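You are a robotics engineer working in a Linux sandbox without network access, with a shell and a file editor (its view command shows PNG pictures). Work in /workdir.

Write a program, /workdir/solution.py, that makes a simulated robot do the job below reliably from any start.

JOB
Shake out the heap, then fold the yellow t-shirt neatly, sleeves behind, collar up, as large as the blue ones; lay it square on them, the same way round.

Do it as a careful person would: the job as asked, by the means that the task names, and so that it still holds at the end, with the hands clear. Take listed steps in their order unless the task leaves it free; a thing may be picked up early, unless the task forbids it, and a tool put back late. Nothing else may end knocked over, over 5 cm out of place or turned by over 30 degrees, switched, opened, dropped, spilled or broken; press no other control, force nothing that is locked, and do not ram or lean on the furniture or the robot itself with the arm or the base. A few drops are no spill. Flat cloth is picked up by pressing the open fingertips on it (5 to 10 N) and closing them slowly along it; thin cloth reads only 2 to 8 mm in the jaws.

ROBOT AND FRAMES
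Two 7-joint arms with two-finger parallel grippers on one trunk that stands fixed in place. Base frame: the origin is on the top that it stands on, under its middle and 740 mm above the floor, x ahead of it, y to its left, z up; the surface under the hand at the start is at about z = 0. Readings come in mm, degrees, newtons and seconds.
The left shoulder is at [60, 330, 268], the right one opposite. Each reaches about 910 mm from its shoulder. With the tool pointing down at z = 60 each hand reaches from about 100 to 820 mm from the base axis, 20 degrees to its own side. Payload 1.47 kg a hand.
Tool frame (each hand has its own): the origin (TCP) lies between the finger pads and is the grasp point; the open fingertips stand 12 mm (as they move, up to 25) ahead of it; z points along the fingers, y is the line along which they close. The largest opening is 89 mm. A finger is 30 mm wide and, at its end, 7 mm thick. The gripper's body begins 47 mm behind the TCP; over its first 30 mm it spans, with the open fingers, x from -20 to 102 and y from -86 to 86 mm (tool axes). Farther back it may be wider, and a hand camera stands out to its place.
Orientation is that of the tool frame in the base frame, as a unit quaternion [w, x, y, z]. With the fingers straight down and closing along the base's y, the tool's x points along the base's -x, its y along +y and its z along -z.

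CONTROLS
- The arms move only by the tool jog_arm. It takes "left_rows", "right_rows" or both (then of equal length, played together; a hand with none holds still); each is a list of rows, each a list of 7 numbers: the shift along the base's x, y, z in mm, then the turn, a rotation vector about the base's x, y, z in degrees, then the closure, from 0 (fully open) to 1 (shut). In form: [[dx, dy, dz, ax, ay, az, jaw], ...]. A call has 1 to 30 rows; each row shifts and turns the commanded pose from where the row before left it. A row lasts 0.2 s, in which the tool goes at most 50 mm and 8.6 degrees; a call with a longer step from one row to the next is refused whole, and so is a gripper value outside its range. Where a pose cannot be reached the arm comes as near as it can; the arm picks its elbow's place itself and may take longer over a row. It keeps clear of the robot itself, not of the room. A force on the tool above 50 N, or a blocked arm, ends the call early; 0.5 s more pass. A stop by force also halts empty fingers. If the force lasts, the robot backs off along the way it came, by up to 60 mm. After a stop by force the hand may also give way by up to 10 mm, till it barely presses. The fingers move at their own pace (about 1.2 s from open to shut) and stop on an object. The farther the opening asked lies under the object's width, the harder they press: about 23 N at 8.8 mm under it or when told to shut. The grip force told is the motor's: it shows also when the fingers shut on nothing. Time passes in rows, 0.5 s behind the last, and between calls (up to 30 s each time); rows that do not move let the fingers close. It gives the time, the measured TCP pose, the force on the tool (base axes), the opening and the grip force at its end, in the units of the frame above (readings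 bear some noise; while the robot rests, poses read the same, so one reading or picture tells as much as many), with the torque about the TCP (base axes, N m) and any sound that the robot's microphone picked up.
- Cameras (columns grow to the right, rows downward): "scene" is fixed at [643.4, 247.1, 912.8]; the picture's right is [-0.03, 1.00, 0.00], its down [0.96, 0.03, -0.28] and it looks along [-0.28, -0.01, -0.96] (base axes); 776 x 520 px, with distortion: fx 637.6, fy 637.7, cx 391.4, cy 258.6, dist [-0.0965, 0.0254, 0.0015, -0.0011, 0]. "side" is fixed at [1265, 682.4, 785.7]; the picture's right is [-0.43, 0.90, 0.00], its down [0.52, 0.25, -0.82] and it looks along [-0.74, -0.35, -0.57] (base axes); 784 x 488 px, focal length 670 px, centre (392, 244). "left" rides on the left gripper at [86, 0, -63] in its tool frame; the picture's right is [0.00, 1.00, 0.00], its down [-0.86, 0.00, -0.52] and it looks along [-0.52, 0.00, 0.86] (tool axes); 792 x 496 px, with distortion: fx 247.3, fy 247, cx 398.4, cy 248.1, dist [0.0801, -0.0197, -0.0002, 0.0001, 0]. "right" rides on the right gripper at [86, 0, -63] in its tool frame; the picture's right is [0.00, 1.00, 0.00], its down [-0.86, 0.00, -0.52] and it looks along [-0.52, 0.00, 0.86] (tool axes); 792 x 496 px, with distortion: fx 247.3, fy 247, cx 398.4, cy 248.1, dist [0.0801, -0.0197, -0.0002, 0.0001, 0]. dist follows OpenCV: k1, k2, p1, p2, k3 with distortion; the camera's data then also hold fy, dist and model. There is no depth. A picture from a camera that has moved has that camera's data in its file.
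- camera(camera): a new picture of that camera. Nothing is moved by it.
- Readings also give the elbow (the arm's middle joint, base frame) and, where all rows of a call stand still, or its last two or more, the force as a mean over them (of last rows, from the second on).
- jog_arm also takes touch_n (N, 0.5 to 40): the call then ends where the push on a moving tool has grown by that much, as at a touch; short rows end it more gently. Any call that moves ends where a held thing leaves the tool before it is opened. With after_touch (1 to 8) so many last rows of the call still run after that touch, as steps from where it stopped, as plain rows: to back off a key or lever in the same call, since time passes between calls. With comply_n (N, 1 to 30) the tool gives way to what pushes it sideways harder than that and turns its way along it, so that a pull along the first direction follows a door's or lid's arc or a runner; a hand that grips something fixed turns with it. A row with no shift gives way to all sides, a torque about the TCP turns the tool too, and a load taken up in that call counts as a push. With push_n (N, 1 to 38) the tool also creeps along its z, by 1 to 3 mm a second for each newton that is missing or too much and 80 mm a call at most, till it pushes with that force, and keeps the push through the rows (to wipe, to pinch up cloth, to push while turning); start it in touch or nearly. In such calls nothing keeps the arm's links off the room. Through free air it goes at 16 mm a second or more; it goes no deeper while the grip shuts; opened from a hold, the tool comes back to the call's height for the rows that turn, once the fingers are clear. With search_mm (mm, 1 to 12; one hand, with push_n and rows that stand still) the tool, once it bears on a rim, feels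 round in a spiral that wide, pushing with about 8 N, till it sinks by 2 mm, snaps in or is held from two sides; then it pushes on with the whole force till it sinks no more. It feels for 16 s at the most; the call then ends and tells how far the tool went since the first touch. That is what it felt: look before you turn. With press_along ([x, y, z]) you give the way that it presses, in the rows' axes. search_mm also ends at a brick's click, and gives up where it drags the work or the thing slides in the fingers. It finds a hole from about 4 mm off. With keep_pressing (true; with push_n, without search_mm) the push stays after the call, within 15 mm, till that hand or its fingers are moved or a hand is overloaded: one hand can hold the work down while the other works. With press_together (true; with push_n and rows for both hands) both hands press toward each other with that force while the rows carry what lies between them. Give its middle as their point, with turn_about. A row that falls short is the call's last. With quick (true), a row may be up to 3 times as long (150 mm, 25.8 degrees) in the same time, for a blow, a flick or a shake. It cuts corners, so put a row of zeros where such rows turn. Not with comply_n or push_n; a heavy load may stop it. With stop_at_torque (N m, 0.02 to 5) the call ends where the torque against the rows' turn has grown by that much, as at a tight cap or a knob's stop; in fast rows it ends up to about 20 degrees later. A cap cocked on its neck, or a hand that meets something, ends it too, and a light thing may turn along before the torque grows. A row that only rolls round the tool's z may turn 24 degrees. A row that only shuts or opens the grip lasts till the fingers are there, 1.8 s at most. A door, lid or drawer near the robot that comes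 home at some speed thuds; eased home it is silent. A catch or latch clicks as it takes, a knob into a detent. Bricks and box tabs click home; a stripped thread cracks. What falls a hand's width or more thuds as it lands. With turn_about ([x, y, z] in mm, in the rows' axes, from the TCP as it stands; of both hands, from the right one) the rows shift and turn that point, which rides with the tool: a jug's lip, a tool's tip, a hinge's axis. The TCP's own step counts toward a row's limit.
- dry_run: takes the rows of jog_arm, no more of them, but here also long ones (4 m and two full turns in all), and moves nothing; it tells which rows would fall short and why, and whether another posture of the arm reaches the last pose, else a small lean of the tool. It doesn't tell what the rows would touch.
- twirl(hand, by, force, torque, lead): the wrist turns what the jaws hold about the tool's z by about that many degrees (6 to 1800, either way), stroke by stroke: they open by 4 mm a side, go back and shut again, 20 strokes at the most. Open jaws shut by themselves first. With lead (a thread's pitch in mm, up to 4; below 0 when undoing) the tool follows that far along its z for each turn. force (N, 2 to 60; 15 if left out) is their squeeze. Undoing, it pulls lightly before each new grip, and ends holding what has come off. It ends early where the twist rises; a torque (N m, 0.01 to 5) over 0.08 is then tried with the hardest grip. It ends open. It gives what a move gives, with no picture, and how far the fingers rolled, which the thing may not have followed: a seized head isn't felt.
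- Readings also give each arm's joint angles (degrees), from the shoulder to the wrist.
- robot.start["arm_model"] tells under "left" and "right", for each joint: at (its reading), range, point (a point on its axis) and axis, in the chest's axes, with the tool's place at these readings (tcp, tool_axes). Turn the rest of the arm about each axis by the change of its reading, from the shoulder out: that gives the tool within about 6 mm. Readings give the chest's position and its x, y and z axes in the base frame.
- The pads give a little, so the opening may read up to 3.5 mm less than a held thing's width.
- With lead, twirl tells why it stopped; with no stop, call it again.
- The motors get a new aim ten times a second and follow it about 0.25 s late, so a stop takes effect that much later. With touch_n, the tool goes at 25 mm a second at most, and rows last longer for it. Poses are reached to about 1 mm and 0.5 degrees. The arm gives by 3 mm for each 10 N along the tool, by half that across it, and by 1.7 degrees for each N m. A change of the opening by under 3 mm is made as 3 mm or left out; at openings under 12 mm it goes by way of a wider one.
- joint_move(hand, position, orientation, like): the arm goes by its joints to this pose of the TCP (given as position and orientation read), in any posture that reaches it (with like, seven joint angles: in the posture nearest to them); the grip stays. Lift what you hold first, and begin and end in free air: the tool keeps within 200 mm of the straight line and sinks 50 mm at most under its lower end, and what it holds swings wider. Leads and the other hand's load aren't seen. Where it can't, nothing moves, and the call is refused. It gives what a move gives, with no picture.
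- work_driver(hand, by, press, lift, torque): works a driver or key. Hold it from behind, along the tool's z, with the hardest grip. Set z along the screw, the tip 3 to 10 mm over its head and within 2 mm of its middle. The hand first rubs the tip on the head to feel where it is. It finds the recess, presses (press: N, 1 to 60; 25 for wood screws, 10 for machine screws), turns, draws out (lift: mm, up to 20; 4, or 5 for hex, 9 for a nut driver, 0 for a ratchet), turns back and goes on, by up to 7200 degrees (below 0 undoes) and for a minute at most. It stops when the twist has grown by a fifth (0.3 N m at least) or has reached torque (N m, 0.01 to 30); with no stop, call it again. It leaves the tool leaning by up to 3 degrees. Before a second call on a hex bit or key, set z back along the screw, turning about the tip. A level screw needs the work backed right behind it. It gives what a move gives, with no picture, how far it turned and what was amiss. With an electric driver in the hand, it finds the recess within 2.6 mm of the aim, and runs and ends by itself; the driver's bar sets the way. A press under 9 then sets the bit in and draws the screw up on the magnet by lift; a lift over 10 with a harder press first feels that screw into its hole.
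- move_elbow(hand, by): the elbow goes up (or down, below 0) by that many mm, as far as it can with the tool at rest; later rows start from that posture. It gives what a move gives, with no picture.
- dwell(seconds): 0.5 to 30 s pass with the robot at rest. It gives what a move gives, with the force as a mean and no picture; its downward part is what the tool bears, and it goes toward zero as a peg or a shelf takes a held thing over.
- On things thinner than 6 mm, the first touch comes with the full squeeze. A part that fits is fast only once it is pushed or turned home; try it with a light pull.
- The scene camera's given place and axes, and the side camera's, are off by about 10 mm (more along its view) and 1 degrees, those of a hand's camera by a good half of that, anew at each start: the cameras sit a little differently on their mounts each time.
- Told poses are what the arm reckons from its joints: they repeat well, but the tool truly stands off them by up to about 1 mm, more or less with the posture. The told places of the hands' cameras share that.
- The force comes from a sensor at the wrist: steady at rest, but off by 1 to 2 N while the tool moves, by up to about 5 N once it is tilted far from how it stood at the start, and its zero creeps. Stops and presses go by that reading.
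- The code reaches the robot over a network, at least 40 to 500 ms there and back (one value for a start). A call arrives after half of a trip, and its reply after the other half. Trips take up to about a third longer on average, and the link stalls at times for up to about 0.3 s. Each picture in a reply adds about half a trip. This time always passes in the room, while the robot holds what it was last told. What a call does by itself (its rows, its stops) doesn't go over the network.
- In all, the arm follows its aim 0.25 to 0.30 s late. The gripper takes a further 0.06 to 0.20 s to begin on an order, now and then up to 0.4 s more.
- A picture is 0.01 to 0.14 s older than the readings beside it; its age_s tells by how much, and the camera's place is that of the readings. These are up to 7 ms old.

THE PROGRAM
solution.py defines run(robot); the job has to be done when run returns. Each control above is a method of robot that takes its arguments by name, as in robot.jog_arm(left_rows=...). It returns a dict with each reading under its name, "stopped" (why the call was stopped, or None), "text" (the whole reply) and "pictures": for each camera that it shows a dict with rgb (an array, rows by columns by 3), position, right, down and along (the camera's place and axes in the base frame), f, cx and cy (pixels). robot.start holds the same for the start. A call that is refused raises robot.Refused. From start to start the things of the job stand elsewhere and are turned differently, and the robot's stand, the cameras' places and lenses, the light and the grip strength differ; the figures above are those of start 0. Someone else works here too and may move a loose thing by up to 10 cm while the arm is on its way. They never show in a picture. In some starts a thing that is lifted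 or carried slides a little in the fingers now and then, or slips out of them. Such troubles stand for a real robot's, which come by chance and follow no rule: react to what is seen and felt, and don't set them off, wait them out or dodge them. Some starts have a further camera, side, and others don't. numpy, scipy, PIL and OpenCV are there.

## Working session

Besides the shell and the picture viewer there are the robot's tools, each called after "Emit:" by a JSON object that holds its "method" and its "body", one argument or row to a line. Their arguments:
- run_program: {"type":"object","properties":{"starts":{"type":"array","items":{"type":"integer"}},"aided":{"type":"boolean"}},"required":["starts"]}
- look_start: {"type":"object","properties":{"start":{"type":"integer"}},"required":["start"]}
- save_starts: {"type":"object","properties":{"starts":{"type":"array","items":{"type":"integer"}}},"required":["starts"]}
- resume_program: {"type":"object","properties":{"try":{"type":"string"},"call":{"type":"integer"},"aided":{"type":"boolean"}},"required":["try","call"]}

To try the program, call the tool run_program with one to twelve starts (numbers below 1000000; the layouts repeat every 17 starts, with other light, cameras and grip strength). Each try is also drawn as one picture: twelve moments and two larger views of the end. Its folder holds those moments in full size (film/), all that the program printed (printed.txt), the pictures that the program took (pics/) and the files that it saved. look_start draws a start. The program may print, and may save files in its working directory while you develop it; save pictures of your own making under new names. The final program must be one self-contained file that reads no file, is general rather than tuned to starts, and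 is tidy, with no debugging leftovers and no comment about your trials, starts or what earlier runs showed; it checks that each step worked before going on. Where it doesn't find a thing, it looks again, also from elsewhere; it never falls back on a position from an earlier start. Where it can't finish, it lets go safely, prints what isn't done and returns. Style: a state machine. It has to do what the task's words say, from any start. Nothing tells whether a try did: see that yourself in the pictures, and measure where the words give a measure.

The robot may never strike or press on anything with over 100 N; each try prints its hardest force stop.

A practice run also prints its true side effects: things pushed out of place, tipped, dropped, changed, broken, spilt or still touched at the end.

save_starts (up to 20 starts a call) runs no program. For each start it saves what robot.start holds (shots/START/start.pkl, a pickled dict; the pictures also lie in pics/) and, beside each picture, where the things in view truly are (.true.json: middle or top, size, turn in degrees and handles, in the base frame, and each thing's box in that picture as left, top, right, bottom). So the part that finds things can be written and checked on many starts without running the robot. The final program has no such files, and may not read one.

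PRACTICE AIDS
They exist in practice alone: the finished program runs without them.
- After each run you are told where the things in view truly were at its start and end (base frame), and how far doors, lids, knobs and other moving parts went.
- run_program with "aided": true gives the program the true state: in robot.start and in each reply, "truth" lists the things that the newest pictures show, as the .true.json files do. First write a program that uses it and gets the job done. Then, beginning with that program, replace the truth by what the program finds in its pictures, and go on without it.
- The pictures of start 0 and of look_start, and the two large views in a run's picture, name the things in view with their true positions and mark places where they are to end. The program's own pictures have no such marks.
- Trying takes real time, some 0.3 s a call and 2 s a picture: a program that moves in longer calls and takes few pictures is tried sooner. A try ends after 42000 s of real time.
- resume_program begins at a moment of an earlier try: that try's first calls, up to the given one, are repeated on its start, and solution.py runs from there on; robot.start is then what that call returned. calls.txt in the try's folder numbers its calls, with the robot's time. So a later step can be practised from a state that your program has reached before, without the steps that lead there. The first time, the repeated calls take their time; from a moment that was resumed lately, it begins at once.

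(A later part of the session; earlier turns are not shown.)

```bash
cd /workdir; cat src/h_holds.py src/i_job.py; cat /tmp/f4.py
```

```text
# ---------------------------------------------------------------- choosing how to take up the crumpled shirt

ANYWHERE = 0.1          # the worth of a hold at any part that is no corner
HEAP_DEPTH = 17.0       # how far inside the edge of crumpled cloth the middle of the jaws is set


def landmarks(outline):
    """For each point of the rim, how likely a hem corner, a sleeve tip and a shoulder lies just inside it.
    A small network that was taught on simulated crumpled shirts passes what each point sees along the rim."""
    weights = iter(np.sinh(np.frombuffer(base64.b85decode("".join(WEIGHTS.split())), np.int8) / 24) / 20)

    def take(rows, columns=40):
        return np.fromiter(weights, float, rows * columns).reshape(rows, columns)

    def layer(values, columns=40):
        return values @ take(values.shape[1], columns) + take(1, columns)

    state = np.maximum(layer(outline.features()), 0)
    for stride in (1, 3, 9, 20, 2, 6):
        taps = [np.roll(state, -stride * step, 0) for step in range(-2, 3)] + [state.mean(0)]
        state = state + np.maximum(layer(sum(tap * gain for tap, gain in zip(taps, take(6)))), 0)
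    return dict(zip("HSA", 1 / (1 + np.exp(-layer(state, 3).T))))


class Choice:
    """Grips to take the shirt up by, the hold that they are hoped to give, and how sure that is.
    The span between the hands is that of the hold, unless the cloth between the grips lies straight.
    With the face of the shirt known, the first grip is at its side 1."""

    def __init__(self, hold, grips, sureness, worth, straight=False, face=0):
        self.hold, self.grips, self.sureness, self.worth, self.straight, self.face = hold, grips, sureness, worth, straight, face
        self.span = norm(grips[0].held - grips[1].held) if straight else hold.span

    def keeping_side(self, grips):
        """At which side the left hand must end for the back to come up; 0 if that is not known."""
        return self.face if grips.get("left") is self.grips[0] else -self.face


class Shaker:
    """Plans the handlings that bring the shirt from a heap to lying flat with its back up."""

    def __init__(self, handler):
        self.handler, self.room = handler, handler.room
        self.used = []          # the holds so far, and the area that the shirt covered before each
        self.missed = []        # where the jaws have found no cloth since then
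        self.hem = None         # the frame and the face of the shirt, if it was last laid down by its hem for sure

    def freshness(self, hold, spread):
        """A hold counts for less each time that it has lately failed to spread the shirt."""
        areas = [area for _, area in self.used[1:]] + [spread.area]
        alike = (HOLDS["HH"], SWAP) if hold is SWAP else (hold,)
        vain = sum(last in alike and after < 1.1 * before for (last, before), after in list(zip(self.used, areas))[-4:])
        return 1 if spread.flat else (0.75 if spread.open or self.hem else 0.55) ** vain

    def usable(self, middles):
        usable = self.handler.footing(middles) > 22
        for place in self.missed:
            usable &= norm((middles - place)[..., :2]) > 20
        return usable & (np.minimum(*(reach.cost(middles) for reach in self.handler.reach.values())) < 25)

    def choices(self, outline, spread):
        hem = (spread.frame, spread.face) if spread.open else self.hem
        found = self.hem_choices(outline, *hem) if hem else []
        hem_found, middles, peaks = bool(found), outline.rim + HEAP_DEPTH * outline.inward, []
        usable = self.usable(middles) & (outline.inside(middles + HEAP_DEPTH * outline.inward) > 3)
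        for part, chances in landmarks(outline).items():
            chances = (chances + norm(outline.rim - outline.centre) / 1e4) * usable * self.handler.rng.uniform(0.9, 1, len(chances))
            for _ in range(3):
                best = chances.argmax()
                if chances[best]:
                    edge = outline.rim[best] + (self.room.ground(middles[best]) + 6) * UP
                    peaks.append((part, min(chances[best], 0.99), Grip(edge, -outline.inward[best], HEAP_DEPTH, 30)))
                chances = chances * (norm(middles - middles[best]) > 70)
        found += [Choice(ONE_HAND, [grip], chance, ANYWHERE + (ONE_HAND.worth - ANYWHERE) * chance) for _, chance, grip in peaks]
        for (part, a, first), (partner, b, second) in itertools.combinations(peaks, 2):
            hold = HOLDS["".join(sorted(part + partner))]
            if 170 < norm(first.middle - second.middle) < hold.span + 60 and not (hem_found and hold is HOLDS["HH"]):
                found.append(Choice(hold, [first, second], a * b, hold.worth * a * b + 1.8 * ANYWHERE * (a + b - 2 * a * b)))
        return found

    def hem_choices(self, outline, frame, face):
        """The choices of the hem corners, if they show where the frame has them."""
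        ways = {side: heading(frame.angle + 180 + DIAGONAL * side) for side in (1, -1)}
        tips = [outline.tip(frame.at((side * HEM[0], 0)), way) for side, way in ways.items()]
        grips = [Grip(tip + (self.room.ground(tip) + 3) * UP, way, 12) for tip, way in zip(tips, ways.values())]
        corners = frame.local(np.array(tips))
        if np.abs(np.abs(corners) - HEM).max() > 75 or not self.usable(np.array([grip.middle for grip in grips])).all():
            return []
        straight = norm(tips[0] - tips[1]) > 2 * HEM[0] - 18
        return [Choice(hold, grips, 1, 1.2 * hold.worth, straight, face) for hold in (HOLDS["HH"], SWAP)[:1 + abs(face)]]

    def note(self, choice, laying, grips, area):
        """Keep in mind how the shirt, which covered so much, has been taken up and is laid down."""
        self.used.append((choice.hold, area))
        self.hem = (laying.spot, choice.keeping_side(grips) * laying.side) if choice.sureness == 1 else None

    def plan(self, outline, spread, spots):
        """The choice, laying and course that promise to get the shirt flat soonest."""
        handler, plans = self.handler, []
        ways = [(0.4 * cost - 3 * HANDLING * choice.worth * self.freshness(choice.hold, spread), choice, grips)
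                for choice in self.choices(outline, spread) for cost, grips in handler.hands_for(choice.grips)]
        ways.sort(key=by_cost)
        for first in range(0, min(len(ways), 24), 6):
            for cost, choice, grips in ways[first:first + 6]:
                liking = spots.liking(choice.hold, choice.sureness, choice.keeping_side(grips))
                plans += [(cost + 0.4 * lay + rank, choice, grips, laying)
                          for rank, (lay, laying) in enumerate(spots.layings(grips, choice.hold, liking))]
            plans.sort(key=by_cost)
            best = None
            for cost, choice, grips, laying in plans[:12]:
                if best and cost > best[0]:
                    break
                course = handler.plan(grips, functools.partial(laying.keys, handler.bases, grips, choice.span))
                if course and (not best or cost + max(course.strain - 3, 0) < best[0]):
                    best = cost + max(course.strain - 3, 0), choice, laying, course
            if best:
                return best[1:]
            del plans[:12]
        raise NoWay("the arms cannot take the shirt up")


# ---------------------------------------------------------------- the job

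MOST_HANDLINGS, MOST_STEPS = 40, 150
ON_PILE = 16.5          # how far an edge of the folded shirt may end from the pile's
ALL_LAYERS = 2.2        # the least that the jaws read on both layers of an edge


class State(Enum):
    FIND_PILE = "finding the pile of blue shirts"
    INSPECT = "seeing how the yellow shirt lies"
    SHAKE_OUT = "shaking the shirt out"
    FOLD_SIDE = "folding a side in"
    CHECK_SIDES = "checking the folded sides"
    FOLD_HALF = "folding the shirt in half"
    CHECK_PACKET = "checking the folded shirt"
    CARRY = "bringing the folded shirt onto the pile"
    DONE = "done"


# Where the job goes on after a trouble; a state that is not named here is tried again.
AFTER_TROUBLE = {State.SHAKE_OUT: State.INSPECT, State.FOLD_SIDE: State.CHECK_SIDES,
                 State.FOLD_HALF: State.CHECK_SIDES, State.CARRY: State.CHECK_PACKET}


class Job:
    """The state machine. Each state's method gives the next state; each handling is followed by a look."""

    def __init__(self, robot):
        self.body = Body(robot)
        views = [View(picture) for camera, picture in robot.start["pictures"].items() if camera != "side"]
        self.room = find_room(views, [arm.base for arm in self.body.arms.values()])
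        self.handler = Handler(self.body, self.room)
        self.eyes, self.shaker = Eyes(self.handler), Shaker(self.handler)
        self.handlings, self.just_missed = 0, False
        self.size = self.planned_for = self.folder = self.carrier = self.spots = None
        self.expected = self.outline = self.views = self.spread = None      # where the shirt should be; what was seen
        self.frame = self.folds = self.side = self.tries = None             # folds and tries are kept for each side
        self.packet, self.moves = None, 0

    def run(self):
        state = State.FIND_PILE
        try:
            for _ in range(MOST_STEPS):
                print(state.value)
                if state is State.DONE:
                    return
                state = self.step(state)
            raise Unfinished("too many steps have failed")
        except Unfinished as reason:
            self.let_go_safely()
            print(f"Not done: the yellow shirt does not lie folded on the pile. Stopped while {state.value}: {reason}.")

    def step(self, state):
        try:
            return getattr(self, state.name.lower())()
        except NoWay as trouble:
            return State.INSPECT if state is State.SHAKE_OUT else self.start_over(trouble)
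        except (Trouble, self.body.robot.Refused, ValueError, IndexError) as trouble:
            self.report(trouble)
            self.let_go_safely()
            return AFTER_TROUBLE.get(state, state)

    # ---- what the states share

    def report(self, trouble):
        print(f"  {trouble}")

    def let_go_safely(self):
        for _ in range(3):
            with contextlib.suppress(Trouble, self.body.robot.Refused):
                return self.handler.let_go_anywhere()

    def start_over(self, reason):
        self.report(reason)
        if self.folds is not None:
            self.spread, self.folds, self.shaker.hem = Spread(self.outline, 0), None, None
        return State.SHAKE_OUT

    def plan_ahead(self):
        """Work out the spots for folding, anew if the pile has moved."""
        if self.planned_for is None or norm(self.planned_for.corners() - self.room.pile.corners()).max() > 25:
            self.planned_for = self.room.pile
            self.spots = Spots(self.handler, self.folder, self.carrier)

    def see(self, height, views=None):
        self.outline, self.views = self.eyes.shirt(self.expected, height, views)
        self.expected = self.outline.points

    def take(self, course, height, keys, least=ALL_LAYERS):
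        """Go to the course's grips, correct so many of its keys by a look from there, and pinch the cloth."""
        if self.handlings >= MOST_HANDLINGS:
            raise Unfinished(f"the shirt has been handled {MOST_HANDLINGS} times")
        self.handler.approach(course)
        shifts = {hand: self.eyes.aim(hand, grip, self.outline, height) for hand, grip in course.grips.items()}
        course.correct(shifts, keys)
        self.handlings += 1
        self.handler.pinch(course)
        held = self.handler.holding() if self.just_missed else self.handler.holding(least)
        empty = [grip.middle for hand, grip in course.grips.items() if hand not in held]
        self.just_missed, self.shaker.missed = bool(empty), self.shaker.missed + empty if empty else []
        if empty:
            raise Trouble("the jaws have not caught the cloth")

    def lay_down(self, course, speed, lifted=False):
        """What has been lifted stops swinging before it is set down."""
        stages = np.arange(2, course.count - 2)
        for part in (stages[:-4], stages[-4:]) if lifted else (stages,):
            self.handler.carry(course, part, speed, homeward=lifted and part[0] == 2)
        self.handler.let_go(course)

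    # ---- the states

    def find_pile(self):
        self.expected = self.eyes.search(yellowness, 5000, "the yellow shirt")
        self.eyes.find_pile()
        self.size = self.room.pile.size + ROUNDING
        self.folder, self.carrier = Folder(self.handler, self.size), Carrier(self.handler, self.size)
        return State.INSPECT

    def inspect(self):
        self.folds = None
        self.see(4)
        self.spread = spread = Spread(self.outline, 1 + 0.04 * len(self.shaker.used))
        if spread.open:
            spread.face = self.eyes.face(spread.frame)
        if self.shaker.used and self.room.pile.outside(self.outline.rim).min() < 110:
            self.eyes.follow_pile()
        self.plan_ahead()
        if not (self.shaker.used and spread.flat and spread.face > 0):
            return State.SHAKE_OUT
        self.spots.rehearse(spread.frame)
        self.frame, self.folds, self.tries, self.moves = spread.frame, {}, {1: 0, -1: 0}, 0
        return self.next_fold()

    def shake_out(self):
        choice, laying, course = self.shaker.plan(self.outline, self.spread, self.spots)
        self.take(course, 4, 2 * self.spread.open, 1.0)
        self.shaker.note(choice, laying, course.grips, self.spread.area)
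        self.expected = laying.footprint()
        self.handler.carry(course, [1.18, 2, 3, 4], [130, 300, 420, 420])
        self.handler.check_course(course, 4)
        stages = {6: 300, 7: 300, 8: 300, 9: 300}.items()
        if not choice.straight or not self.spread.open:
            if len(course.hands) == 2:
                self.handler.stretch(course, 5)
            stages = [(5, 240), *[(5.45, 600), (5, 600)] * 2, *stages]
        self.handler.carry(course, *zip(*stages))
        self.handler.let_go(course)
        return State.INSPECT

    def next_fold(self):
        """Choose the next fold from the outline: a side that sticks out, else the one in half."""
        for side in [*self.folds, *(side for side in (1, -1) if side not in self.folds)]:
            outs = side_profile(self.outline, self.frame, side)[1]
            line = self.folds.get(side, self.size[0] - self.folds.get(-side, self.size[0] / 2))
            edge = min(np.percentile(outs, 45), line + 20)
            if side in self.folds and np.sort(outs[3:-3])[2] < line - 32:
                return self.start_over("a side is folded in too far")
            if (outs < edge + 16).all():
                self.folds[side] = edge
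                continue
            if self.tries[side] >= 5:
                return self.start_over("a side does not stay folded")
            self.side, self.folds[side] = side, line
            return State.FOLD_SIDE
        right, left = self.folds[1], self.folds[-1]
        if abs(right + left - self.size[0]) > 20 or abs(right - left) > 46:
            return self.start_over("the sides are not folded evenly to the pile's width")
        return State.FOLD_HALF

    def fold_side(self):
        courses = self.folder.side(self.outline, self.frame, self.side, self.folds[self.side], len(self.folds) == 2)
        course = courses[self.tries[self.side] % len(courses)]
        self.take(course, 5, course.count)
        self.tries[self.side] += 1
        self.expected = self.frame.at(pattern(self.folds))
        self.lay_down(course, 200)
        return State.CHECK_SIDES

    def check_sides(self):
        self.see(6)
        moved = Frame(self.outline.centre - 0.52 * LENGTH * self.frame.up, self.frame.angle)
        points = pattern(self.folds)
        points = points[(points[:, 0] * self.side < 70) & (np.abs(points[:, 0]) < HEM[0] + 5)]
        self.frame = frame = fit_pattern(self.outline, points, [self.frame, moved])
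        ends = frame.at([(out, up) for out in (-54, 0, 54) for up in (0, NAPE[1] + abs(out) / 5)])
        if np.abs(self.outline.inside(ends)).max() > 30:
            return State.INSPECT
        return self.next_fold()

    def fold_half(self):
        course, self.packet = self.folder.half(self.outline, self.frame)
        self.take(course, 8, course.count)
        self.expected = ring(self.packet.origin, 190)
        self.lay_down(course, 240)
        return State.CHECK_PACKET

    def check_packet(self):
        views = self.eyes.follow_pile()
        if norm(self.packet.origin - self.room.pile.origin) > 130:
            views = self.eyes.overhead(self.packet.origin)[1]
        self.see(PACKET_HEIGHT, views)
        self.packet = self.outline.box().facing(self.packet.angle)
        misfit, height = self.carrier.misfit(self.packet), self.room.ground(self.packet.origin) + PACKET_HEIGHT
        flaws = packet_flaws(self.outline, self.views, self.packet, self.size, height)
        draped = self.moves and misfit > 30
        if max(flaws.values()) > (2.5 if draped else 1 + 0.01 * self.handlings):
            self.plan_ahead()
            return self.start_over(f"the folded shirt is not neat: {max(flaws, key=flaws.get)}")
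        if misfit < ON_PILE + min(self.moves, 5):
            return State.DONE
        return State.CARRY if self.moves < 8 else self.start_over("the folded shirt does not come to lie on the pile")

    def carry(self):
        move = self.carrier.plan(self.outline, self.packet)
        self.moves += 1
        self.take(move.course, PACKET_HEIGHT, 3)
        self.lay_down(move.course, 260 if move.lifted else 150, move.lifted)
        self.packet, self.expected = move.goal, ring(move.goal.origin, 190)
        return State.CHECK_PACKET


def run(robot):
    Job(robot).run()
import sys; sys.path.insert(0,'/workdir/dev')
from faces import *
FRONT,BACK=((48,56,64,72,82),62),((130,200,400),46)
def find_seam(views,frame,lowest,height,kind,parts=5,w=4,play=(30,26)):
    radii,span=kind
    line=np.arange(-110,111.0); cells=frame.at(np.stack(np.meshgrid(line,line),-1)+lowest)+height*UP
    best=(0.0,np.zeros(2))
    for view in views:
        probes=cells[110:170:20,70:151:20].reshape(-1,3)
        if not (unhidden(view.position,probes,view.blinds).all() and view.holds(view.project(probes)).all()): continue
        shade=cv2.GaussianBlur(cv2.remap(np.log(view.rgb.mean(2,dtype=np.float32)+5),view.project(cells),None,cv2.INTER_CUBIC),(0,0),0.7)
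        for r in radii:
            darkness=[]
            for a in np.linspace(-span,span,60)/r:
                n=np.array([np.sin(a),-np.cos(a)])
                inner,on,outer=(cv2.getRectSubPix(shade,(2*play[0]+1,2*play[1]+1),(np.array([110,110+r])+(r+d)*n).tolist()) for d in (-w,0,w))
                darkness.append(np.clip(np.minimum(inner,outer)-on,-0.06,0.12))
            c=np.mean([ndi.maximum_filter(p.mean(0),3) for p in np.array_split(darkness,parts)],0)
            best=max(best,(c.max(),np.array(np.unravel_index(c.argmax(),c.shape))[::-1]-play),key=by_cost)
    return best
def mk(vs):
    out=[]
    for d in vs: v=View.__new__(View); v.__dict__.update(d); out.append(v)
    return out
D=sorted(faces(),key=lambda d:d[3]>0); F=np.array([d[3]<0 for d in D]); I=lambda a:(np.array(a)*1000).round().astype(int)
for k in (1,2):
    s=I([find_seam(v[:k],fr,(0,LENGTH-66),5,FRONT)[0] for _,_,fr,x,v in D]); print('front seam',s[F],s[~F])
    r=[find_seam(v[:k],fr,(0,LENGTH-30),5,BACK,3,5) for _,_,fr,x,v in D]; s=I([a[0] for a in r]); print('back seam ',s[F],s[~F])
print([a[1].tolist() for a in r])
packs,piles=pickle.load(open('/workdir/data/packs.pkl','rb'))
for run,n,own,ang,size,z,vs in packs:
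    b=Box(own,ang,size); h=62 if z>35 else 22; r=find_seam(mk(vs),b,(0,52),h,FRONT); print(run[-2:],n,I(r[0]),r[1].tolist(),'old',I(find_collar(mk(vs),b,(0,size[1]/2),h,30)[0]),end=' | ')
print()
for run,n,own,ang,size,z,vs in piles:
    bs=[Box(own,ang,size).facing(ang+t) for t in (0,90,180,270)]
    r=[find_seam(mk(vs),b,(0,b.size[1]/2-60),41,FRONT) for b in bs]
    print(run,I([a[0] for a in r]),r[0][1],'old',I([find_collar(mk(vs),b,(0,b.size[1]/2),41)[0] for b in bs]))
```

```bash
cd /workdir; cat dev/hooks.py dev/b1.py dev/build.py; cat dev/mk.sh dev/f.sh; cat /tmp/r1.py; cat dev/views.py
```

```text
"""the program with logging and chart pictures"""
import sys; sys.path.insert(0,'/workdir/dev')
import lib,traceback
from lib import *
from aid import Logged,chart_picture
QUIET=False; import os; lib.MOST_HANDLINGS=int(os.environ.get("MOST",40))
R1=lambda v:np.round(np.asarray(v,float)).astype(int).tolist()
def timed(cls,name,show):
    f=getattr(cls,name)
    def g(s,*a,**k):
        t=time.process_time()
        try: r=f(s,*a,**k)
        except Trouble as e: print('  %s FAILED %s %.0fs'%(name.upper(),e,time.process_time()-t),flush=True); raise
        text=show(s,r,*a,**k)
        if text: print('  %s %s %.0fs'%(name.upper(),text,time.process_time()-t),flush=True)
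        return r
    setattr(cls,name,g)
def brief(c): return 'strain %.1f cost %.0f '%(c.strain,c.cost)+' '.join('%s%s>%s lean %d'%(h[0],R1(c.poses(1)[h][0]),R1(c.poses(c.count-3)[h][0]),np.degrees(np.arccos(-c.poses(1)[h][1][2,2]))) for h in c.hands)
timed(Spots,'rehearse',lambda s,r,f:'%s %d folding %.1f'%(R1(f.origin[:2]),f.angle%360,s.folding[s.nearness(f).argmax()]))
timed(Eyes,'aim',lambda s,r,h,*a:'%s %s'%(h,r[:2]))
timed(Handler,'pinch',lambda s,r,c:' '.join('%s w%.1f z%.0f'%(h[0],s.body.width(h),s.body.pose(h)[0][2]) for h in c.hands))
timed(Handler,'stretch',lambda s,r,c,k:'span %.0f'%norm(s.body.pose('left')[0]-s.body.pose('right')[0]))
go_on=Course.go_on
def spy_go_on(c,key,postures):
    at=int(np.argmin(np.abs(c.stages-key))); dq={h[0]:R1(np.degrees(postures[h]-c.postures[h][at])) for h in c.hands}; before=c.strain; r=go_on(c,key,postures)
    if c.strain>5 or max(np.abs(d).max() for d in dq.values())>14:
        print('  GO_ON key %d strain %.1f (planned %.1f) dq'%(key,c.strain,before),dq,{h[0]:R1(np.degrees(postures[h])) for h in c.hands},flush=True)
        if c.strain>10: pickle.dump(c,open('course%d.pkl'%(time.time()%1e5),'wb'))
    return r
Course.go_on=spy_go_on
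class Watch(Job):
    def __init__(s,robot):
        super().__init__(robot); s.k=0; s.robot=robot; s.t0=time.time(); print('room',bearing(s.room.axes[0]).round(),round(s.room.end),round(s.room.wall))
    def report(s,trouble):
        print('  TROUBLE',repr(trouble),flush=True)
        if isinstance(trouble,(ValueError,IndexError)): traceback.print_exc(file=sys.stdout)
    def save(s,tag,lines=(),marks=(),half=330,height=4,centre=None):
        c=Chart(s.outline.centre if centre is None else centre,half,s.views,s.room,height,step=half/220); im=chart_picture(c,s.outline,marks); n=len(im)-1
        px=lambda p:(n-c.index(p)[...,::-1]).round().astype('i4')
        for l in lines:
            if len(l)==4: cv2.polylines(im,[px(l)],True,(255,255,0),1)
            else:
                for p in px(l): cv2.circle(im,tuple(map(int,p)),1,(255,255,0),-1)
        s.k+=1; cv2.putText(im,f'{s.k} {tag}',(4,16),0,.55,(255,255,255),2); cv2.imwrite(f'c{s.k:02d}.jpg',im)
        pickle.dump((tag,s.outline.grid.origin,s.outline.grid.step,np.packbits(s.outline.mask),s.outline.mask.shape,getattr(s.robot,'yellow',None),getattr(s.robot,'n',0)),open('seen.pkl','ab'))
    def cross(s):
        t=getattr(s.robot,'yellow',None)
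        if not t or 'own_corners' not in t: return 0
        H1,H2,S1,S2=np.array(t['own_corners']); return np.cross(H1-H2,np.array(t['neck'])-H2)[2]/1000
    def truth(s):
        t=getattr(s.robot,'yellow',None)
        return 'TRUE open %s top %s cross %.0f'%(t.get('lies_open'),t.get('top_z'),s.cross()) if t else ''
    def find_pile(s):
        r=super().find_pile(); p=s.room.pile; print('  PILE',p.origin,round(p.angle,1),p.size,getattr(s.robot,'blue','')); return r
    def plan_ahead(s):
        p=s.spread
        if s.folds is None: print('  SEE %d area %.0f open %d flat %d face %d'%(s.k+1,s.outline.area,p.open,p.flat,p.face),np.array(getattr(p,'flaws',[])),p.frame and (R1(p.frame.origin[:2]),round(p.frame.angle%360)),s.truth(),'clock %.0f'%(time.time()-s.t0),flush=True)
        super().plan_ahead()
    def shake_out(s):
        plan=s.shaker.plan
        def spy(*a):
            t=time.process_time(); r=choice,laying,c=plan(*a); name=([k for k,v in HOLDS.items() if v is choice.hold]+['swap' if choice.hold is SWAP else 'one'])[0]
            print('  HOLD',name,'sure %.2f'%choice.sureness,'straight'*bool(choice.straight),'spot',R1(laying.spot.origin[:2]),round(laying.spot.angle),'side',laying.side,'keep',choice.keeping_side(c.grips),'lift',laying.lift,brief(c),'%.0fs'%(time.process_time()-t),flush=True)
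            s.save(name+' face%d'%s.spread.face,[s.spread.frame.at(pattern())] if s.spread.frame else [],[(h[0],g.middle) for h,g in c.grips.items()]); return r
        s.shaker.plan=spy
        try: return super().shake_out()
        finally: s.shaker.plan=plan
    def take(s,course,height,keys,*a):
        if height!=4: print('  TAKE',course.count,'keys',brief(course),flush=True)
        super().take(course,height,keys,*a)
    def next_fold(s):
        before=dict(s.folds); r=super().next_fold(); print('  FOLDS',{k:round(v) for k,v in (s.folds or before).items()},r.name,R1(s.frame.origin[:2]),'%.1f'%(s.frame.angle%360),s.truth())
        for side in before: print('    profile',side,*side_profile(s.outline,s.frame,side)[1][::3].astype(int))
        s.save(r.name,[s.frame.at(pattern(before))],height=6); return r
    def check_packet(s):
        r=super().check_packet(); p=s.room.pile; b=s.packet
        print('  PACKET at',p.local(b.origin),'turn %.1f'%wrap(b.angle-p.angle),'size',b.size,'want',s.size,'misfit %.0f'%s.carrier.misfit(b),{k:round(float(v),2) for k,v in packet_flaws(s.outline,s.views,b,s.size,s.room.ground(b.origin)+PACKET_HEIGHT).items()},'own',b.origin[:2],round(b.angle%360,1),'pile',p.origin[:2],round(p.angle,1),'clock %.0f'%(time.time()-s.t0),flush=True)
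        t=getattr(s.robot,'yellow',None)
        if t: print('    TRUE',{k:t.get(k) for k in('centre','size','yaw','top_z','neck','corners')},getattr(s.robot,'blue',''))
        s.save(r.name,[b.corners(),p.corners()],half=220,height=PACKET_HEIGHT); return r
def run(robot):
    try: Watch(robot if QUIET else Logged(robot)).run()
    except Exception: traceback.print_exc(file=sys.stdout)
"""real batch: true face, lenient, with extra pictures"""
import sys; sys.path.insert(0,'/workdir/dev')
import lib,hooks,traceback
from lib import *
from aid import Logged
CAP=7600
class B1(hooks.Watch):
    def __init__(s,robot):
        super().__init__(robot); s.cam='side' if 'side' in robot.start['pictures'] and not hooks.QUIET else 'scene'; s.lenient=0
        h=s.handler; let_go=h.let_go; stretch=h.stretch; face=s.eyes.face; carry=h.carry
        def lg(*a): s.body.look(s.cam); let_go(*a)
        def st(*a): stretch(*a); s.body.look(s.cam)
        def fc(frame):
            views=h.survey(ring(frame.at((0,LENGTH-40)),90)); c,shift=find_collar(views[:2],frame,(0,LENGTH),5); x=s.cross()
            print('  FACE contrast %.3f'%c,shift,'cross %.0f'%x,'call',getattr(s.robot,'n',0),'frame',frame.origin[:2],round(frame.angle,1))
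            pickle.dump((getattr(s.robot,'n',0),frame.origin,frame.angle,x,[(v.position,v.axes,v.blinds) for v in views]),open('face.pkl','ab'))
            return int(np.sign(x)) if abs(x)>40 else -1 if c>COLLAR_CONTRAST else 1
        h.let_go=lg; h.stretch=st; s.eyes.face=fc
    def take(s,course,height,*a):
        if time.time()-s.t0>CAP+(0 if height==4 else 2400): raise Unfinished('time cap')
        super().take(course,height,*a)
        if height!=4: s.body.look(course.hands[0])
    def start_over(s,reason):
        why=str(reason)
        if 'not neat' in why and s.moves<4:
            print('  LENIENT',why); return State.DONE if s.carrier.misfit(s.packet)<ON_PILE else State.CARRY
        if ('not folded evenly' in why or 'too far' in why or 'does not stay' in why) and len(s.folds)==2:
            print('  LENIENT',why); return State.FOLD_HALF
        if 'pile' in why and time.time()-s.t0>4000: raise Unfinished(why)
        return super().start_over(reason)
def run(robot):
    try: B1(robot if hooks.QUIET else Logged(robot)).run()
    except Exception: traceback.print_exc(file=sys.stdout)
"""python dev/build.py NET [hooks file] -> solution.py"""
import sys,glob,pickle,base64,textwrap,numpy as np
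sys.path.insert(0,'/workdir/dev')
def weights(name):
    import net; P=list(pickle.load(open(f'/workdir/data/{name}.net','rb')).P); P[-1]=P[-1][:,:3]
    q=np.clip(np.round(np.arcsinh(np.concatenate([p.ravel() for p in P])*20)*24),-127,127).astype('i1'); s=base64.b85encode(q.tobytes(),pad=True).decode()
    open('/workdir/src/z_weights.py','w').write('\n\n# The weights of the network in landmarks(), a byte each.\nWEIGHTS = """\n'+'\n'.join(s[i:i+120] for i in range(0,len(s),120))+'\n"""\n')
if __name__=='__main__':
    if sys.argv[1]!='-': weights(sys.argv[1])
    s=''.join(open(f).read() for f in sorted(glob.glob('/workdir/src/[a-z]_*.py')))
    for f in sys.argv[2:]: s+='\n\n'+open(f).read()
    open('/workdir/solution.py','w').write(s); print(len(s.splitlines()),'lines')
#!/bin/bash
# quiet mock runs: logs in /tmp/mock_START.txt
export OPENBLAS_NUM_THREADS=1
for a in "$@"; do python /workdir/dev/mock.py $a > /tmp/mock_$a.txt 2>&1; done
#!/bin/bash
grep -a -v -E "^[0-9]+ (camera|joint_move|jog_arm)|^  (DRY|AIM|STRETCH|REHEARSE|GO_ON)|^[a-z]|^    TRUE" /workdir/runs/$1/printed.txt | sed -E 's/strain ([0-9.]+) cost [0-9]+/s\1/; s/ lean [0-9]+//g; s/TRUE open/T/; s/misfit/mf/; s/sticking out/out/' | cut -c1-${2:-200}
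import sys,os; sys.path.insert(0,'/workdir/dev')
from lib import *
ns=sorted(map(int,os.listdir('/workdir/shots')))[int(sys.argv[1])::2]; errs=[]
for n in ns:
    s=start(n); arms=arms_of(s); t=time.time()
    room=find_room([View(p) for c,p in s['pictures'].items() if c!='side'],[a.base for a in arms.values()])
    a,e,w=ROOMS[n%17]; d=np.array([wrap(room.table.angle-a),room.end-e,room.wall-w]); errs.append(d)
    gap=min((room.from_walls(c:=arms[h].spheres(np.radians(s[h+'_joint angles'])[None])[0])-RADII).min() for h in HANDS)
    if abs(d[0])>2 or np.abs(d[1:]).max()>22 or gap<20: print(n,n%17,d,'gap %.0f'%gap,'%.1fs'%(time.time()-t),flush=True)
print(len(ns),np.percentile(np.abs(errs),[50,90],axis=0))
"""views of a logged run, with shifts and blinds"""
import sys; sys.path.insert(0,'/workdir/dev')
from lib import *
import os
def run_views(run,startno):
    d='/workdir/runs/'+run; files=sorted(glob.glob(d+'/pics/*.png'),key=lambda f:int(os.path.basename(f).split('_')[0]))
    first=[f for f in files if os.path.basename(f).startswith('000_')]; files=[f for f in files if f not in first]
    s=start(startno); arms=arms_of(s); shifts={h:camera_shift(View(s['pictures'][h]),s[h+'_width']) for h in HANDS}
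    out=[]; k=0; now=s
    for n,(name,args,r) in enumerate(recs(d+'/log.pkl'),1):
        if 'left_position' in r: now=r
        if name!='camera': continue
        cam=args['camera']; f=files[k]; k+=1; assert cam in f,(f,cam)
        def load(f=f,cam=cam,now=now):
            v=loadview(f); v.position+=shifts.get(cam,np.zeros(3))@v.axes; v.name=os.path.basename(f)
            def pose(h):
                w,x,y,z=now[h+'_orientation']; fr=Rotation.from_quat([x,y,z,w]).as_matrix(); return now[h+'_position']+TIP*fr[:,2],fr
            sp={h:arms[h].spheres(np.radians(now[h+'_joint angles'])[None])[0] for h in HANDS}
            v.blinds=np.concatenate([POLE_SPHERES]+[own_blinds(sp[h],*pose(h)) if h==cam else with_radii(sp[h],RADII+14) for h in HANDS]); return v
        out.append((n,cam,load,r.get('truth')))
    return out
def seen(run):
    out=[]
    for tag,origin,step,bits,shape,truth,n in recs(f'/workdir/runs/{run}/seen.pkl'):
        out.append((tag,Outline(Grid(origin,step),np.unpackbits(bits)[:shape[0]*shape[1]].reshape(shape)>0),truth,n))
    return out
```

```bash
cd /workdir; cp -r src /tmp/src_025; cat > /tmp/e1.py <<'EOF'
import sys; sys.path.insert(0,'/workdir/dev')
from ed import edit
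edit('src/b_arm.py',
('''    def ground(self, points):
        """The height at which cloth would lie at these points: it drapes down from the pile."""''',
'''    def ground(self, points, overhang=0.0):
        """The height at which cloth would lie at these points: it drapes down from the pile, or from so far beyond it."""'''),
("np.clip(0.85 - self.pile.outside(points) / 50, 0, 1)","np.clip(0.8 - (self.pile.outside(points) - overhang) / 50, 0, 1)"),
("25 - np.abs(angles[..., 5])], 0) / 20","50 - 2 * np.abs(angles[..., 5])], 0) / 20"))
edit('src/d_sight.py',
('''def find_room(views, bases):
    """Fit the table's outline to the wood in the views; the walls are where no veined floor shows beyond it."""''',
'''def find_room(views, arms):
    """Fit the table's outline to the wood in the views. The walls are where no veined floor shows beyond it,
    and not where the arms' spheres are."""'''),
("        for base in bases:\n","        for base in arms[:, 0]:\n"),
('''    side = np.sign(sum(s * (floor_share(s * u - TABLE_LENGTH / 2, np.abs(v) < 300)
                            - floor_share(s * v - TABLE_DEPTH / 2, np.abs(u) < TABLE_LENGTH / 2)) for s in (1, -1))) or 1
    return Room(angle - 180 * (side < 0), side * middle_u + TABLE_LENGTH / 2, side * middle_v + TABLE_DEPTH / 2)
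''','''    def guess(side):
        room = Room(angle - 180 * (side < 0), side * middle_u + TABLE_LENGTH / 2, side * middle_v + TABLE_DEPTH / 2)
        return (floor_share(side * v - TABLE_DEPTH / 2, np.abs(u) < TABLE_LENGTH / 2)
                - floor_share(side * u - TABLE_LENGTH / 2, np.abs(v) < 300) - min(room.from_walls(arms).min(), 0) / 100), room

    return min(map(guess, (1, -1)), key=by_cost)[1]
'''),
('''        corners = room.table.corners()
        self.places = np.linspace(corners, np.roll(corners, -1, 0), 25)[2:-2].reshape(-1, 3)
        self.outward = np.tile(heading(room.table.angle + np.array([180, 270, 0, 90])), (21, 1))
        self.found, self.errors = self.places.copy(), np.full(len(self.places), 1e4)
''','''        self.found = self.places()
        self.errors = np.full(len(self.found), 1e4)

    def places(self):
        corners = self.room.table.corners()
        return np.linspace(corners, np.roll(corners, -1, 0), 25)[2:-2].reshape(-1, 3)
'''),
('''        probes = self.places[:, None] + np.arange(-50, 51, 2.0)[:, None] * self.outward[:, None]
        pixels, rays = view.project(probes), self.places - view.position
''','''        places, outward = self.places(), np.tile(heading(self.room.table.angle + np.array([180, 270, 0, 90])), (21, 1))
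        probes = places[:, None] + np.arange(-50, 51, 2.0)[:, None] * outward[:, None]
        pixels, rays = view.project(probes), places - view.position
'''),
("-(rays * self.outward).sum(1)","-(rays * outward).sum(1)"),
('''    What it shows is taken to lie at a height over the table or, if draped, over the table and the pile."""

    def __init__(self, centre, half, views, room, height, draped=True, step=2.0):''',
'''    What it shows is taken to lie at a height over the table or, with an overhang given, over the table and the pile."""

    def __init__(self, centre, half, views, room, height, overhang=None, step=2.0):'''),
('''        self.cells[..., 2] += draped * room.ground(self.cells)
''','''        self.height, self.overhang = height, overhang
        if overhang is not None:
            self.cells[..., 2] += room.ground(self.cells, overhang)
'''),
('''            clear = unhidden(view.position, coarse.reshape(-1, 3), view.blinds).reshape(coarse.shape[:2])
            if view.position[2] > SHELF_HEIGHT:
                for level in (SHELF_HEIGHT, min(SHELF_HEIGHT + 200, view.position[2])):
                    crossing = coarse + (view.position - coarse) * level / view.position[2]
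                    clear &= crossing @ room.axes[1] < room.wall - SHELF_DEPTH - 15
            seen = np.kron(clear, np.ones((5, 5), bool))
            seen &= view.holds(pixels)
''','''            if view.position[2] > SHELF_HEIGHT:
                for level in (SHELF_HEIGHT, min(SHELF_HEIGHT + 200, view.position[2])):
                    crossing = self.cells + (view.position - self.cells) * level / view.position[2]
                    pixels[crossing @ room.axes[1] > room.wall - SHELF_DEPTH - 15] = -999
            clear = unhidden(view.position, coarse.reshape(-1, 3), view.blinds).reshape(coarse.shape[:2])
            seen = np.kron(clear, np.ones((5, 5), bool)) & view.holds(pixels)
'''),
('''    def merged(self, measure, unknown=-1):
        """A measure of the pictures, laid out on the chart."""
        layers = [cv2.remap(measure(view.rgb), pixels, None, cv2.INTER_LINEAR) for view, pixels in self.layers]
        merged = np.full_like(layers[0], unknown)
''','''    def merged(self, colour, unknown=-1):
        """A colour's measure, laid out on the chart. Where no view is sure to be clear, the first may yet show it."""
        layers = [cv2.remap(colour(view.rgb), pixels, None, cv2.INTER_LINEAR) for view, pixels in self.layers]
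        merged = np.where(layers[0] > 0, layers[0], unknown)
'''),
('''LENGTH = NECK_SIDE[1]
''','''LENGTH = NECK_SIDE[1]
NECK_DEPTH = 67.0       # how far the front neckline dips
'''))
s=open('src/d_sight.py').read(); s=s[:s.index('def find_collar')]+'''def find_neckline(views, frame, top, height):
    """How clearly the dark seam of the front neckline shows on a shirt that ends so far up the frame; 0 if hidden."""
    line = np.arange(-110, 111.0)
    cells = frame.at(np.stack(np.meshgrid(line, line + top - NECK_DEPTH), -1)) + height * UP
    probes, contrasts = cells[110:170:20, 70:151:20].reshape(-1, 3), [0.0]
    for view in views:
        if not (unhidden(view.position, probes, view.blinds).all() and view.holds(view.project(probes)).all()):
            continue
        shade = cv2.remap(np.log(view.rgb.mean(2, dtype=np.float32) + 5), view.project(cells), None, cv2.INTER_CUBIC)
        shade = cv2.GaussianBlur(shade, (0, 0), 0.7)
        for radius in (48, 56, 64, 72, 82):
            darkness = []
            for outward in heading(np.degrees(np.linspace(-62, 62, 60) / radius) - 90)[:, :2]:
                inner, seam, outer = (cv2.getRectSubPix(shade, (61, 53), ((radius + d) * outward + (110, 110 + radius)).tolist())
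                                      for d in (-4, 0, 4))
                darkness.append(np.clip(np.minimum(inner, outer) - seam, -0.06, 0.12))
            contrasts.append(np.mean([ndi.maximum_filter(part.mean(0), 3) for part in np.array_split(darkness, 5)], 0).max())
    return max(contrasts)
'''
open('src/d_sight.py','w').write(s)

edit('src/e_moves.py',
('''    def footing(self, points):
        """How far the points lie from where the fingers find nothing level to press on."""
        return np.minimum(self.free(points, 0, 500), np.abs(self.room.pile.outside(points)))
''','''    def footing(self, points, over_edge=0.0):
        """How far the points lie from where the fingers find nothing level and firm to press on."""
        return np.minimum(self.free(points, over_edge, 500), np.abs(self.room.pile.outside(points) - 3) - 17)
'''),
('''    def carry(self, course, stages, speeds, homeward=False):
        """Go through stages of the course. If the cloth slips from one hand, the other lays it down all the same:
        at the course's end or, if homeward, where it was taken. Arms that get stuck take it back too."""
        held = self.holding()
        try:
            Rows(self.body, course.hands).along(course, stages, speeds).play()
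            if self.holding() != held:
                raise Slip("the cloth is no longer in the jaws")
''','''    def move(self, course, stages, speeds):
        """Go through stages of the course with the cloth."""
        held = self.holding()
        Rows(self.body, course.hands).along(course, stages, speeds).play()
        if self.holding() != held:
            raise Slip("the cloth is no longer in the jaws")

    def carry(self, course, stages, speeds, homeward=False):
        """Move folded cloth. If it slips from one hand, the other lays it down all the same:
        at the course's end or, if homeward, where it was taken. Arms that get stuck take it back too."""
        try:
            self.move(course, stages, speeds)
'''),
('''and narrow the rest of the course by as much.
        If the arms cannot go on so close together, one of them lets go."""''','''and narrow the rest of the course by as much."""'''),
('''        planned, settled = course.places, course.settled
        course.widen(-short)
        if not self.go_on(course, key):
            Rows(self.body, [min(HANDS, key=self.body.width)]).by(0 * UP, opening=40.0).play()
            course.places, course.settled = planned, settled
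            Rows(self.body, HANDS).along(course, [key], 200).play()
            self.check_course(course, key)
''','''        course.widen(-short)
        self.check_course(course, key)
'''),
('''    def go_on(self, course, key):
        return course.go_on(key, {hand: self.body.posture(hand) for hand in course.hands})

    def check_course(self, course, key):
        if not self.go_on(course, key):
''','''    def check_course(self, course, key):
        if not course.go_on(key, {hand: self.body.posture(hand) for hand in course.hands}):
'''))
s=open('src/e_moves.py').read(); s=s[:s.index('    def let_go_anywhere')]+'''    def let_go_anywhere(self):
        """After a trouble: lower what hangs from the hands, well inside the table's edges, open them and rise clear."""
        body, held = self.body, self.holding()
        places = np.array([body.pose(hand)[0] for hand in held])
        if held and places[:, 2].min() > HOVER + 20:
            shifts = np.concatenate([np.linspace(0, self.room_for(held, 240 * way), 5) for way in heading(np.arange(0, 360, 30))])
            inside = np.minimum(self.free(places.mean(0) + shifts, 0, 80), 190)
            Rows(body, held).by(shifts[(inside - norm(shifts) / 8).argmax()] + UP).play()
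            Rows(body, held).by(self.room_for(held, (HOVER - places[:, 2].min()) * UP) + UP).play()
        busy = [hand for hand in HANDS if body.opening[hand] < WIDEST - 5 or body.pose(hand)[0][2] < HOVER - 15]
        if busy:
            Rows(body, busy).by(2 * UP, opening={hand: max(body.opening[hand], 40) for hand in busy}, least=3).play()
            up = {hand: self.room_for([hand], max(HOVER + 20 - body.pose(hand)[0][2], 0) * UP) + UP for hand in busy}
            Rows(body, busy).by(up, 150).by(2 * UP, opening=WIDEST, least=2).play()

    def room_for(self, hands, shift):
        """As much of a shift of these hands as their arms have room for."""
        arms, q, misses = self.body.arms, {hand: self.body.posture(hand)[None] for hand in HANDS}, {}
        poses, strains = {hand: arms[hand].pose(q[hand]) for hand in hands}, []
        for eighths in range(9):
            for hand, (place, frame) in poses.items():
                q[hand], misses[hand] = arms[hand].follow(q[hand], place + eighths / 8 * shift, frame, 3)
            strains.append(max(self.planner.strain(hand, q[hand], misses[hand], arms[other(hand)].spheres(q[other(hand)])[0])[0]
                               for hand in hands))
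            if strains[-1] > max(strains[0] + 2, 12):
                return (eighths - 1) / 8 * shift
        return shift
'''
open('src/e_moves.py','w').write(s)

s=open('src/f_plans.py').read(); a,b=s.index('    def side(self, outline'),s.index('    def half(self, outline')
s=s[:a]+'''    def side(self, outline, frame, side, line, second, stopgaps=()):
        """Courses that fold a side in along a line: by its hem and its sleeve, at once if both hands can reach,
        or else by where it still sticks out most. A single hand may take the edge as much farther up as a stopgap tells."""
        def reach(up):
            return outline.extent(frame.at((0, up)), side * frame.side)

        def target(up, depth, height, inward=0.0):
            grip = Grip(frame.at((side * reach(up), up)), side * frame.side, depth)
            if reach(up) < line + 10 or self.handler.footing(grip.middle, 30) < 18:
                return {}
            grip = Grip(frame.at((side * reach(up), up)) + (self.handler.room.ground(grip.middle) + 3) * UP, grip.outward, depth)
            held = side * frame.local(grip.held)[0]
            return {grip: (frame.at((side * min(2 * (line - inward) - held, held - 10), up)) + height * UP, 100, 0 * UP)}

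        ups, outs = side_profile(outline, frame, side)
        hem = hem_line(outline, frame, side * (line - np.array([15, 30]))) + 16
        sleeve, worst = (outs - 500 * (np.abs(ups - SLEEVE_TIP[1] - 5) > 55)).argmax(), (outs - ups / 20).argmax()
        edges = [edge for edge in ((hem, 9, 11), (ups[sleeve], 12, 11 + 12 * second)) if reach(edge[0]) > line + 28]
        edges = edges or [(ups[worst] + 4, np.clip((outs[worst] - line) / 2.2, 8, 11), 13)]
        both = {**target(*edges[0]), **target(*edges[1])} if len(edges) == 2 else {}
        course = self.plan(both) if len(both) == 2 else None
        courses = [course] if course else [
            first(map(self.plan, filter(None, (target(up + shift, depth, height, SINGLY * (up == hem)) for shift in (0, *stopgaps)))))
            for up, depth, height in edges]
        if not all(courses):
            raise NoWay("the arms cannot fold the side in where the shirt lies")
        return courses

'''+s[b:]
open('src/f_plans.py','w').write(s)
edit('src/a_geom.py',('''def norm(v):''','''def first(options):
    """The first option that there is, or None."""
    return next(filter(None, options), None)


def norm(v):'''))
edit('src/f_plans.py',
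('''FLAP_CREEP = 3.0        # a side's fold comes out this much inside the line that the cloth is mirrored about
CREASE_ROLL = 30.0 ''','''BULGE = 16.0            # the last fold makes the shirt this much wider
SINGLY = 6.0            # a side's fold comes out this much wider where one hand makes it
CREASE_ROLL = 34.0 '''),
('''    def __init__(self, handler, size):
        self.handler, self.size = handler, size

    def plan(self, targets):''','''    def __init__(self, handler, size):
        self.handler, self.size, self.width = handler, size, size[0] - BULGE

    def plan(self, targets):'''),
("PACKET_HEIGHT = 20.0\n",""),
("on_pile = outside[-1] < -10","on_pile = outside[-1] < -18"),
("outside.min() > 25 else","outside.min() > 26 else"),
('''        self.home, self.again = self.frames[self.folding.argmin()], {}
        self.weigh(0)
        proven = np.zeros(len(self.folding))
        for _ in range(12):
            spot = self.home
            if proven[self.nearness(spot).argmax()] > 0.5:
                break
            with contextlib.suppress(NoWay):
                self.rehearse(spot)
                proven += self.nearness(spot)
''','''        self.home, self.again, self.proven = self.frames[self.folding.argmin()], {}, np.zeros(len(self.folding))
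        self.weigh(0)
        for _ in range(12):
            self.bears_out(self.home)
'''),
('''    def rehearse(self, frame):''','''    def bears_out(self, frame):
        """Whether a spot is what it is taken for: one that counts as fit for folding is rehearsed, if none near has been."""
        nearest = self.nearness(frame).argmax()
        try:
            if self.proven[nearest] < 0.5 and self.folding[nearest] < self.again[1][nearest]:
                self.rehearse(frame)
        except NoWay:
            return False
        return True

    def shun(self, frame):
        self.proven *= 1 - self.nearness(frame, 80)
        self.weigh(25 * self.nearness(frame, 80))

    def rehearse(self, frame):'''),
("folds, courses, line = {}, [], self.carrier.size[0] / 2","folds, courses, line = {}, [], self.folder.width / 2"),
("frame.at(TRUNK)).min() < -12:","frame.at(TRUNK)).min() < -15:"),
('''            self.weigh(25 * self.nearness(frame, 80))
            raise
''','''            self.shun(frame)
            raise
        self.proven += self.nearness(frame)
'''),
("TRUNK = pattern({1: 115, -1: 115})","TRUNK = pattern({1: 108, -1: 108})"))
EOF
python /tmp/e1.py; grep -n "first" src/*.py | grep -v '"""' | cut -c1-150
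```

```text
src/a_geom.py:46:def first(options):
src/b_arm.py:319:        self.begun = None       # the arms' postures at the first of the stages, once they are on their way
src/b_arm.py:337:    def widen(self, change, first=0):
src/b_arm.py:340:        line[:first] = 0
src/c_body.py:140:        for first in range(0, len(next(iter(rows.values()))), 30):
src/c_body.py:141:            part = {hand: rows[hand][first:first + 30] for hand in rows}
src/d_sight.py:93:        self.room, self.first = room, np.array([room.table.angle, room.end, room.wall])
src/d_sight.py:115:            return np.r_[Room(*pose).on_table(self.found) / self.errors, (pose - self.first) * [1.2, 0.1, 0.1]]
src/d_sight.py:117:        self.room.place(*least_squares(misses, self.first, loss="soft_l1").x)
src/d_sight.py:309:        return np.r_[outline.inside(Frame([pose[0], pose[1], 0], pose[2] / 3).at(points)), 0.3 * (pose - first)]
src/d_sight.py:313:        pose = first = np.r_[guess.origin[:2], 3 * guess.angle]
src/e_moves.py:265:            first = vantage or self.vantage(points)
src/e_moves.py:266:            weights = np.zeros(len(points)) if vantage else (6 - 5 * first.seen) / (6 - 5 * first.seen).sum()
src/e_moves.py:267:            others = self.body.arms[first.hand].spheres(first.posture[None])[0]
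src/e_moves.py:268:            second = self.lookout(other(first.hand), points, weights, others, first)
src/e_moves.py:270:                self.travel({second.hand: second.posture, first.hand: first.posture})
src/e_moves.py:271:                return [self.view(camera) for camera in (first.hand, second.hand, "scene")]
src/f_plans.py:86:            first(map(self.plan, filter(None, (target(up + shift, depth, height, SINGLY * (up == hem)) for shift in (0, *stopgaps)))
src/g_eyes.py:21:        self.first_sight = None     # the pile and its outline as they were found, and the vantage that they were seen from
src/g_eyes.py:92:        self.first_sight = min(sights, key=by_cost)[1:]
src/g_eyes.py:93:        self.room.pile = self.first_sight[0]
src/g_eyes.py:97:        (first, outline, vantage), pile = self.first_sight, self.room.pile
src/g_eyes.py:105:            fit = fit_pattern(outline, pile.local(bare), [first])
src/g_eyes.py:106:            self.room.pile = Box(pile.at(fit.local(first.origin)), pile.angle + first.angle - fit.angle, pile.size, pile.height)
src/h_holds.py:77:        for (part, a, first), (partner, b, second) in itertools.combinations(peaks, 2):
src/h_holds.py:79:            if 170 < norm(first.middle - second.middle) < hold.span + 60 and not (hem_found and hold is HOLDS["HH"]):
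src/h_holds.py:80:                found.append(Choice(hold, [first, second], a * b, hold.worth * a * b + 1.8 * ANYWHERE * (a + b - 2 * a * b)))
src/h_holds.py:105:        for first in range(0, min(len(ways), 24), 6):
src/h_holds.py:106:            for cost, choice, grips in ways[first:first + 6]:
```

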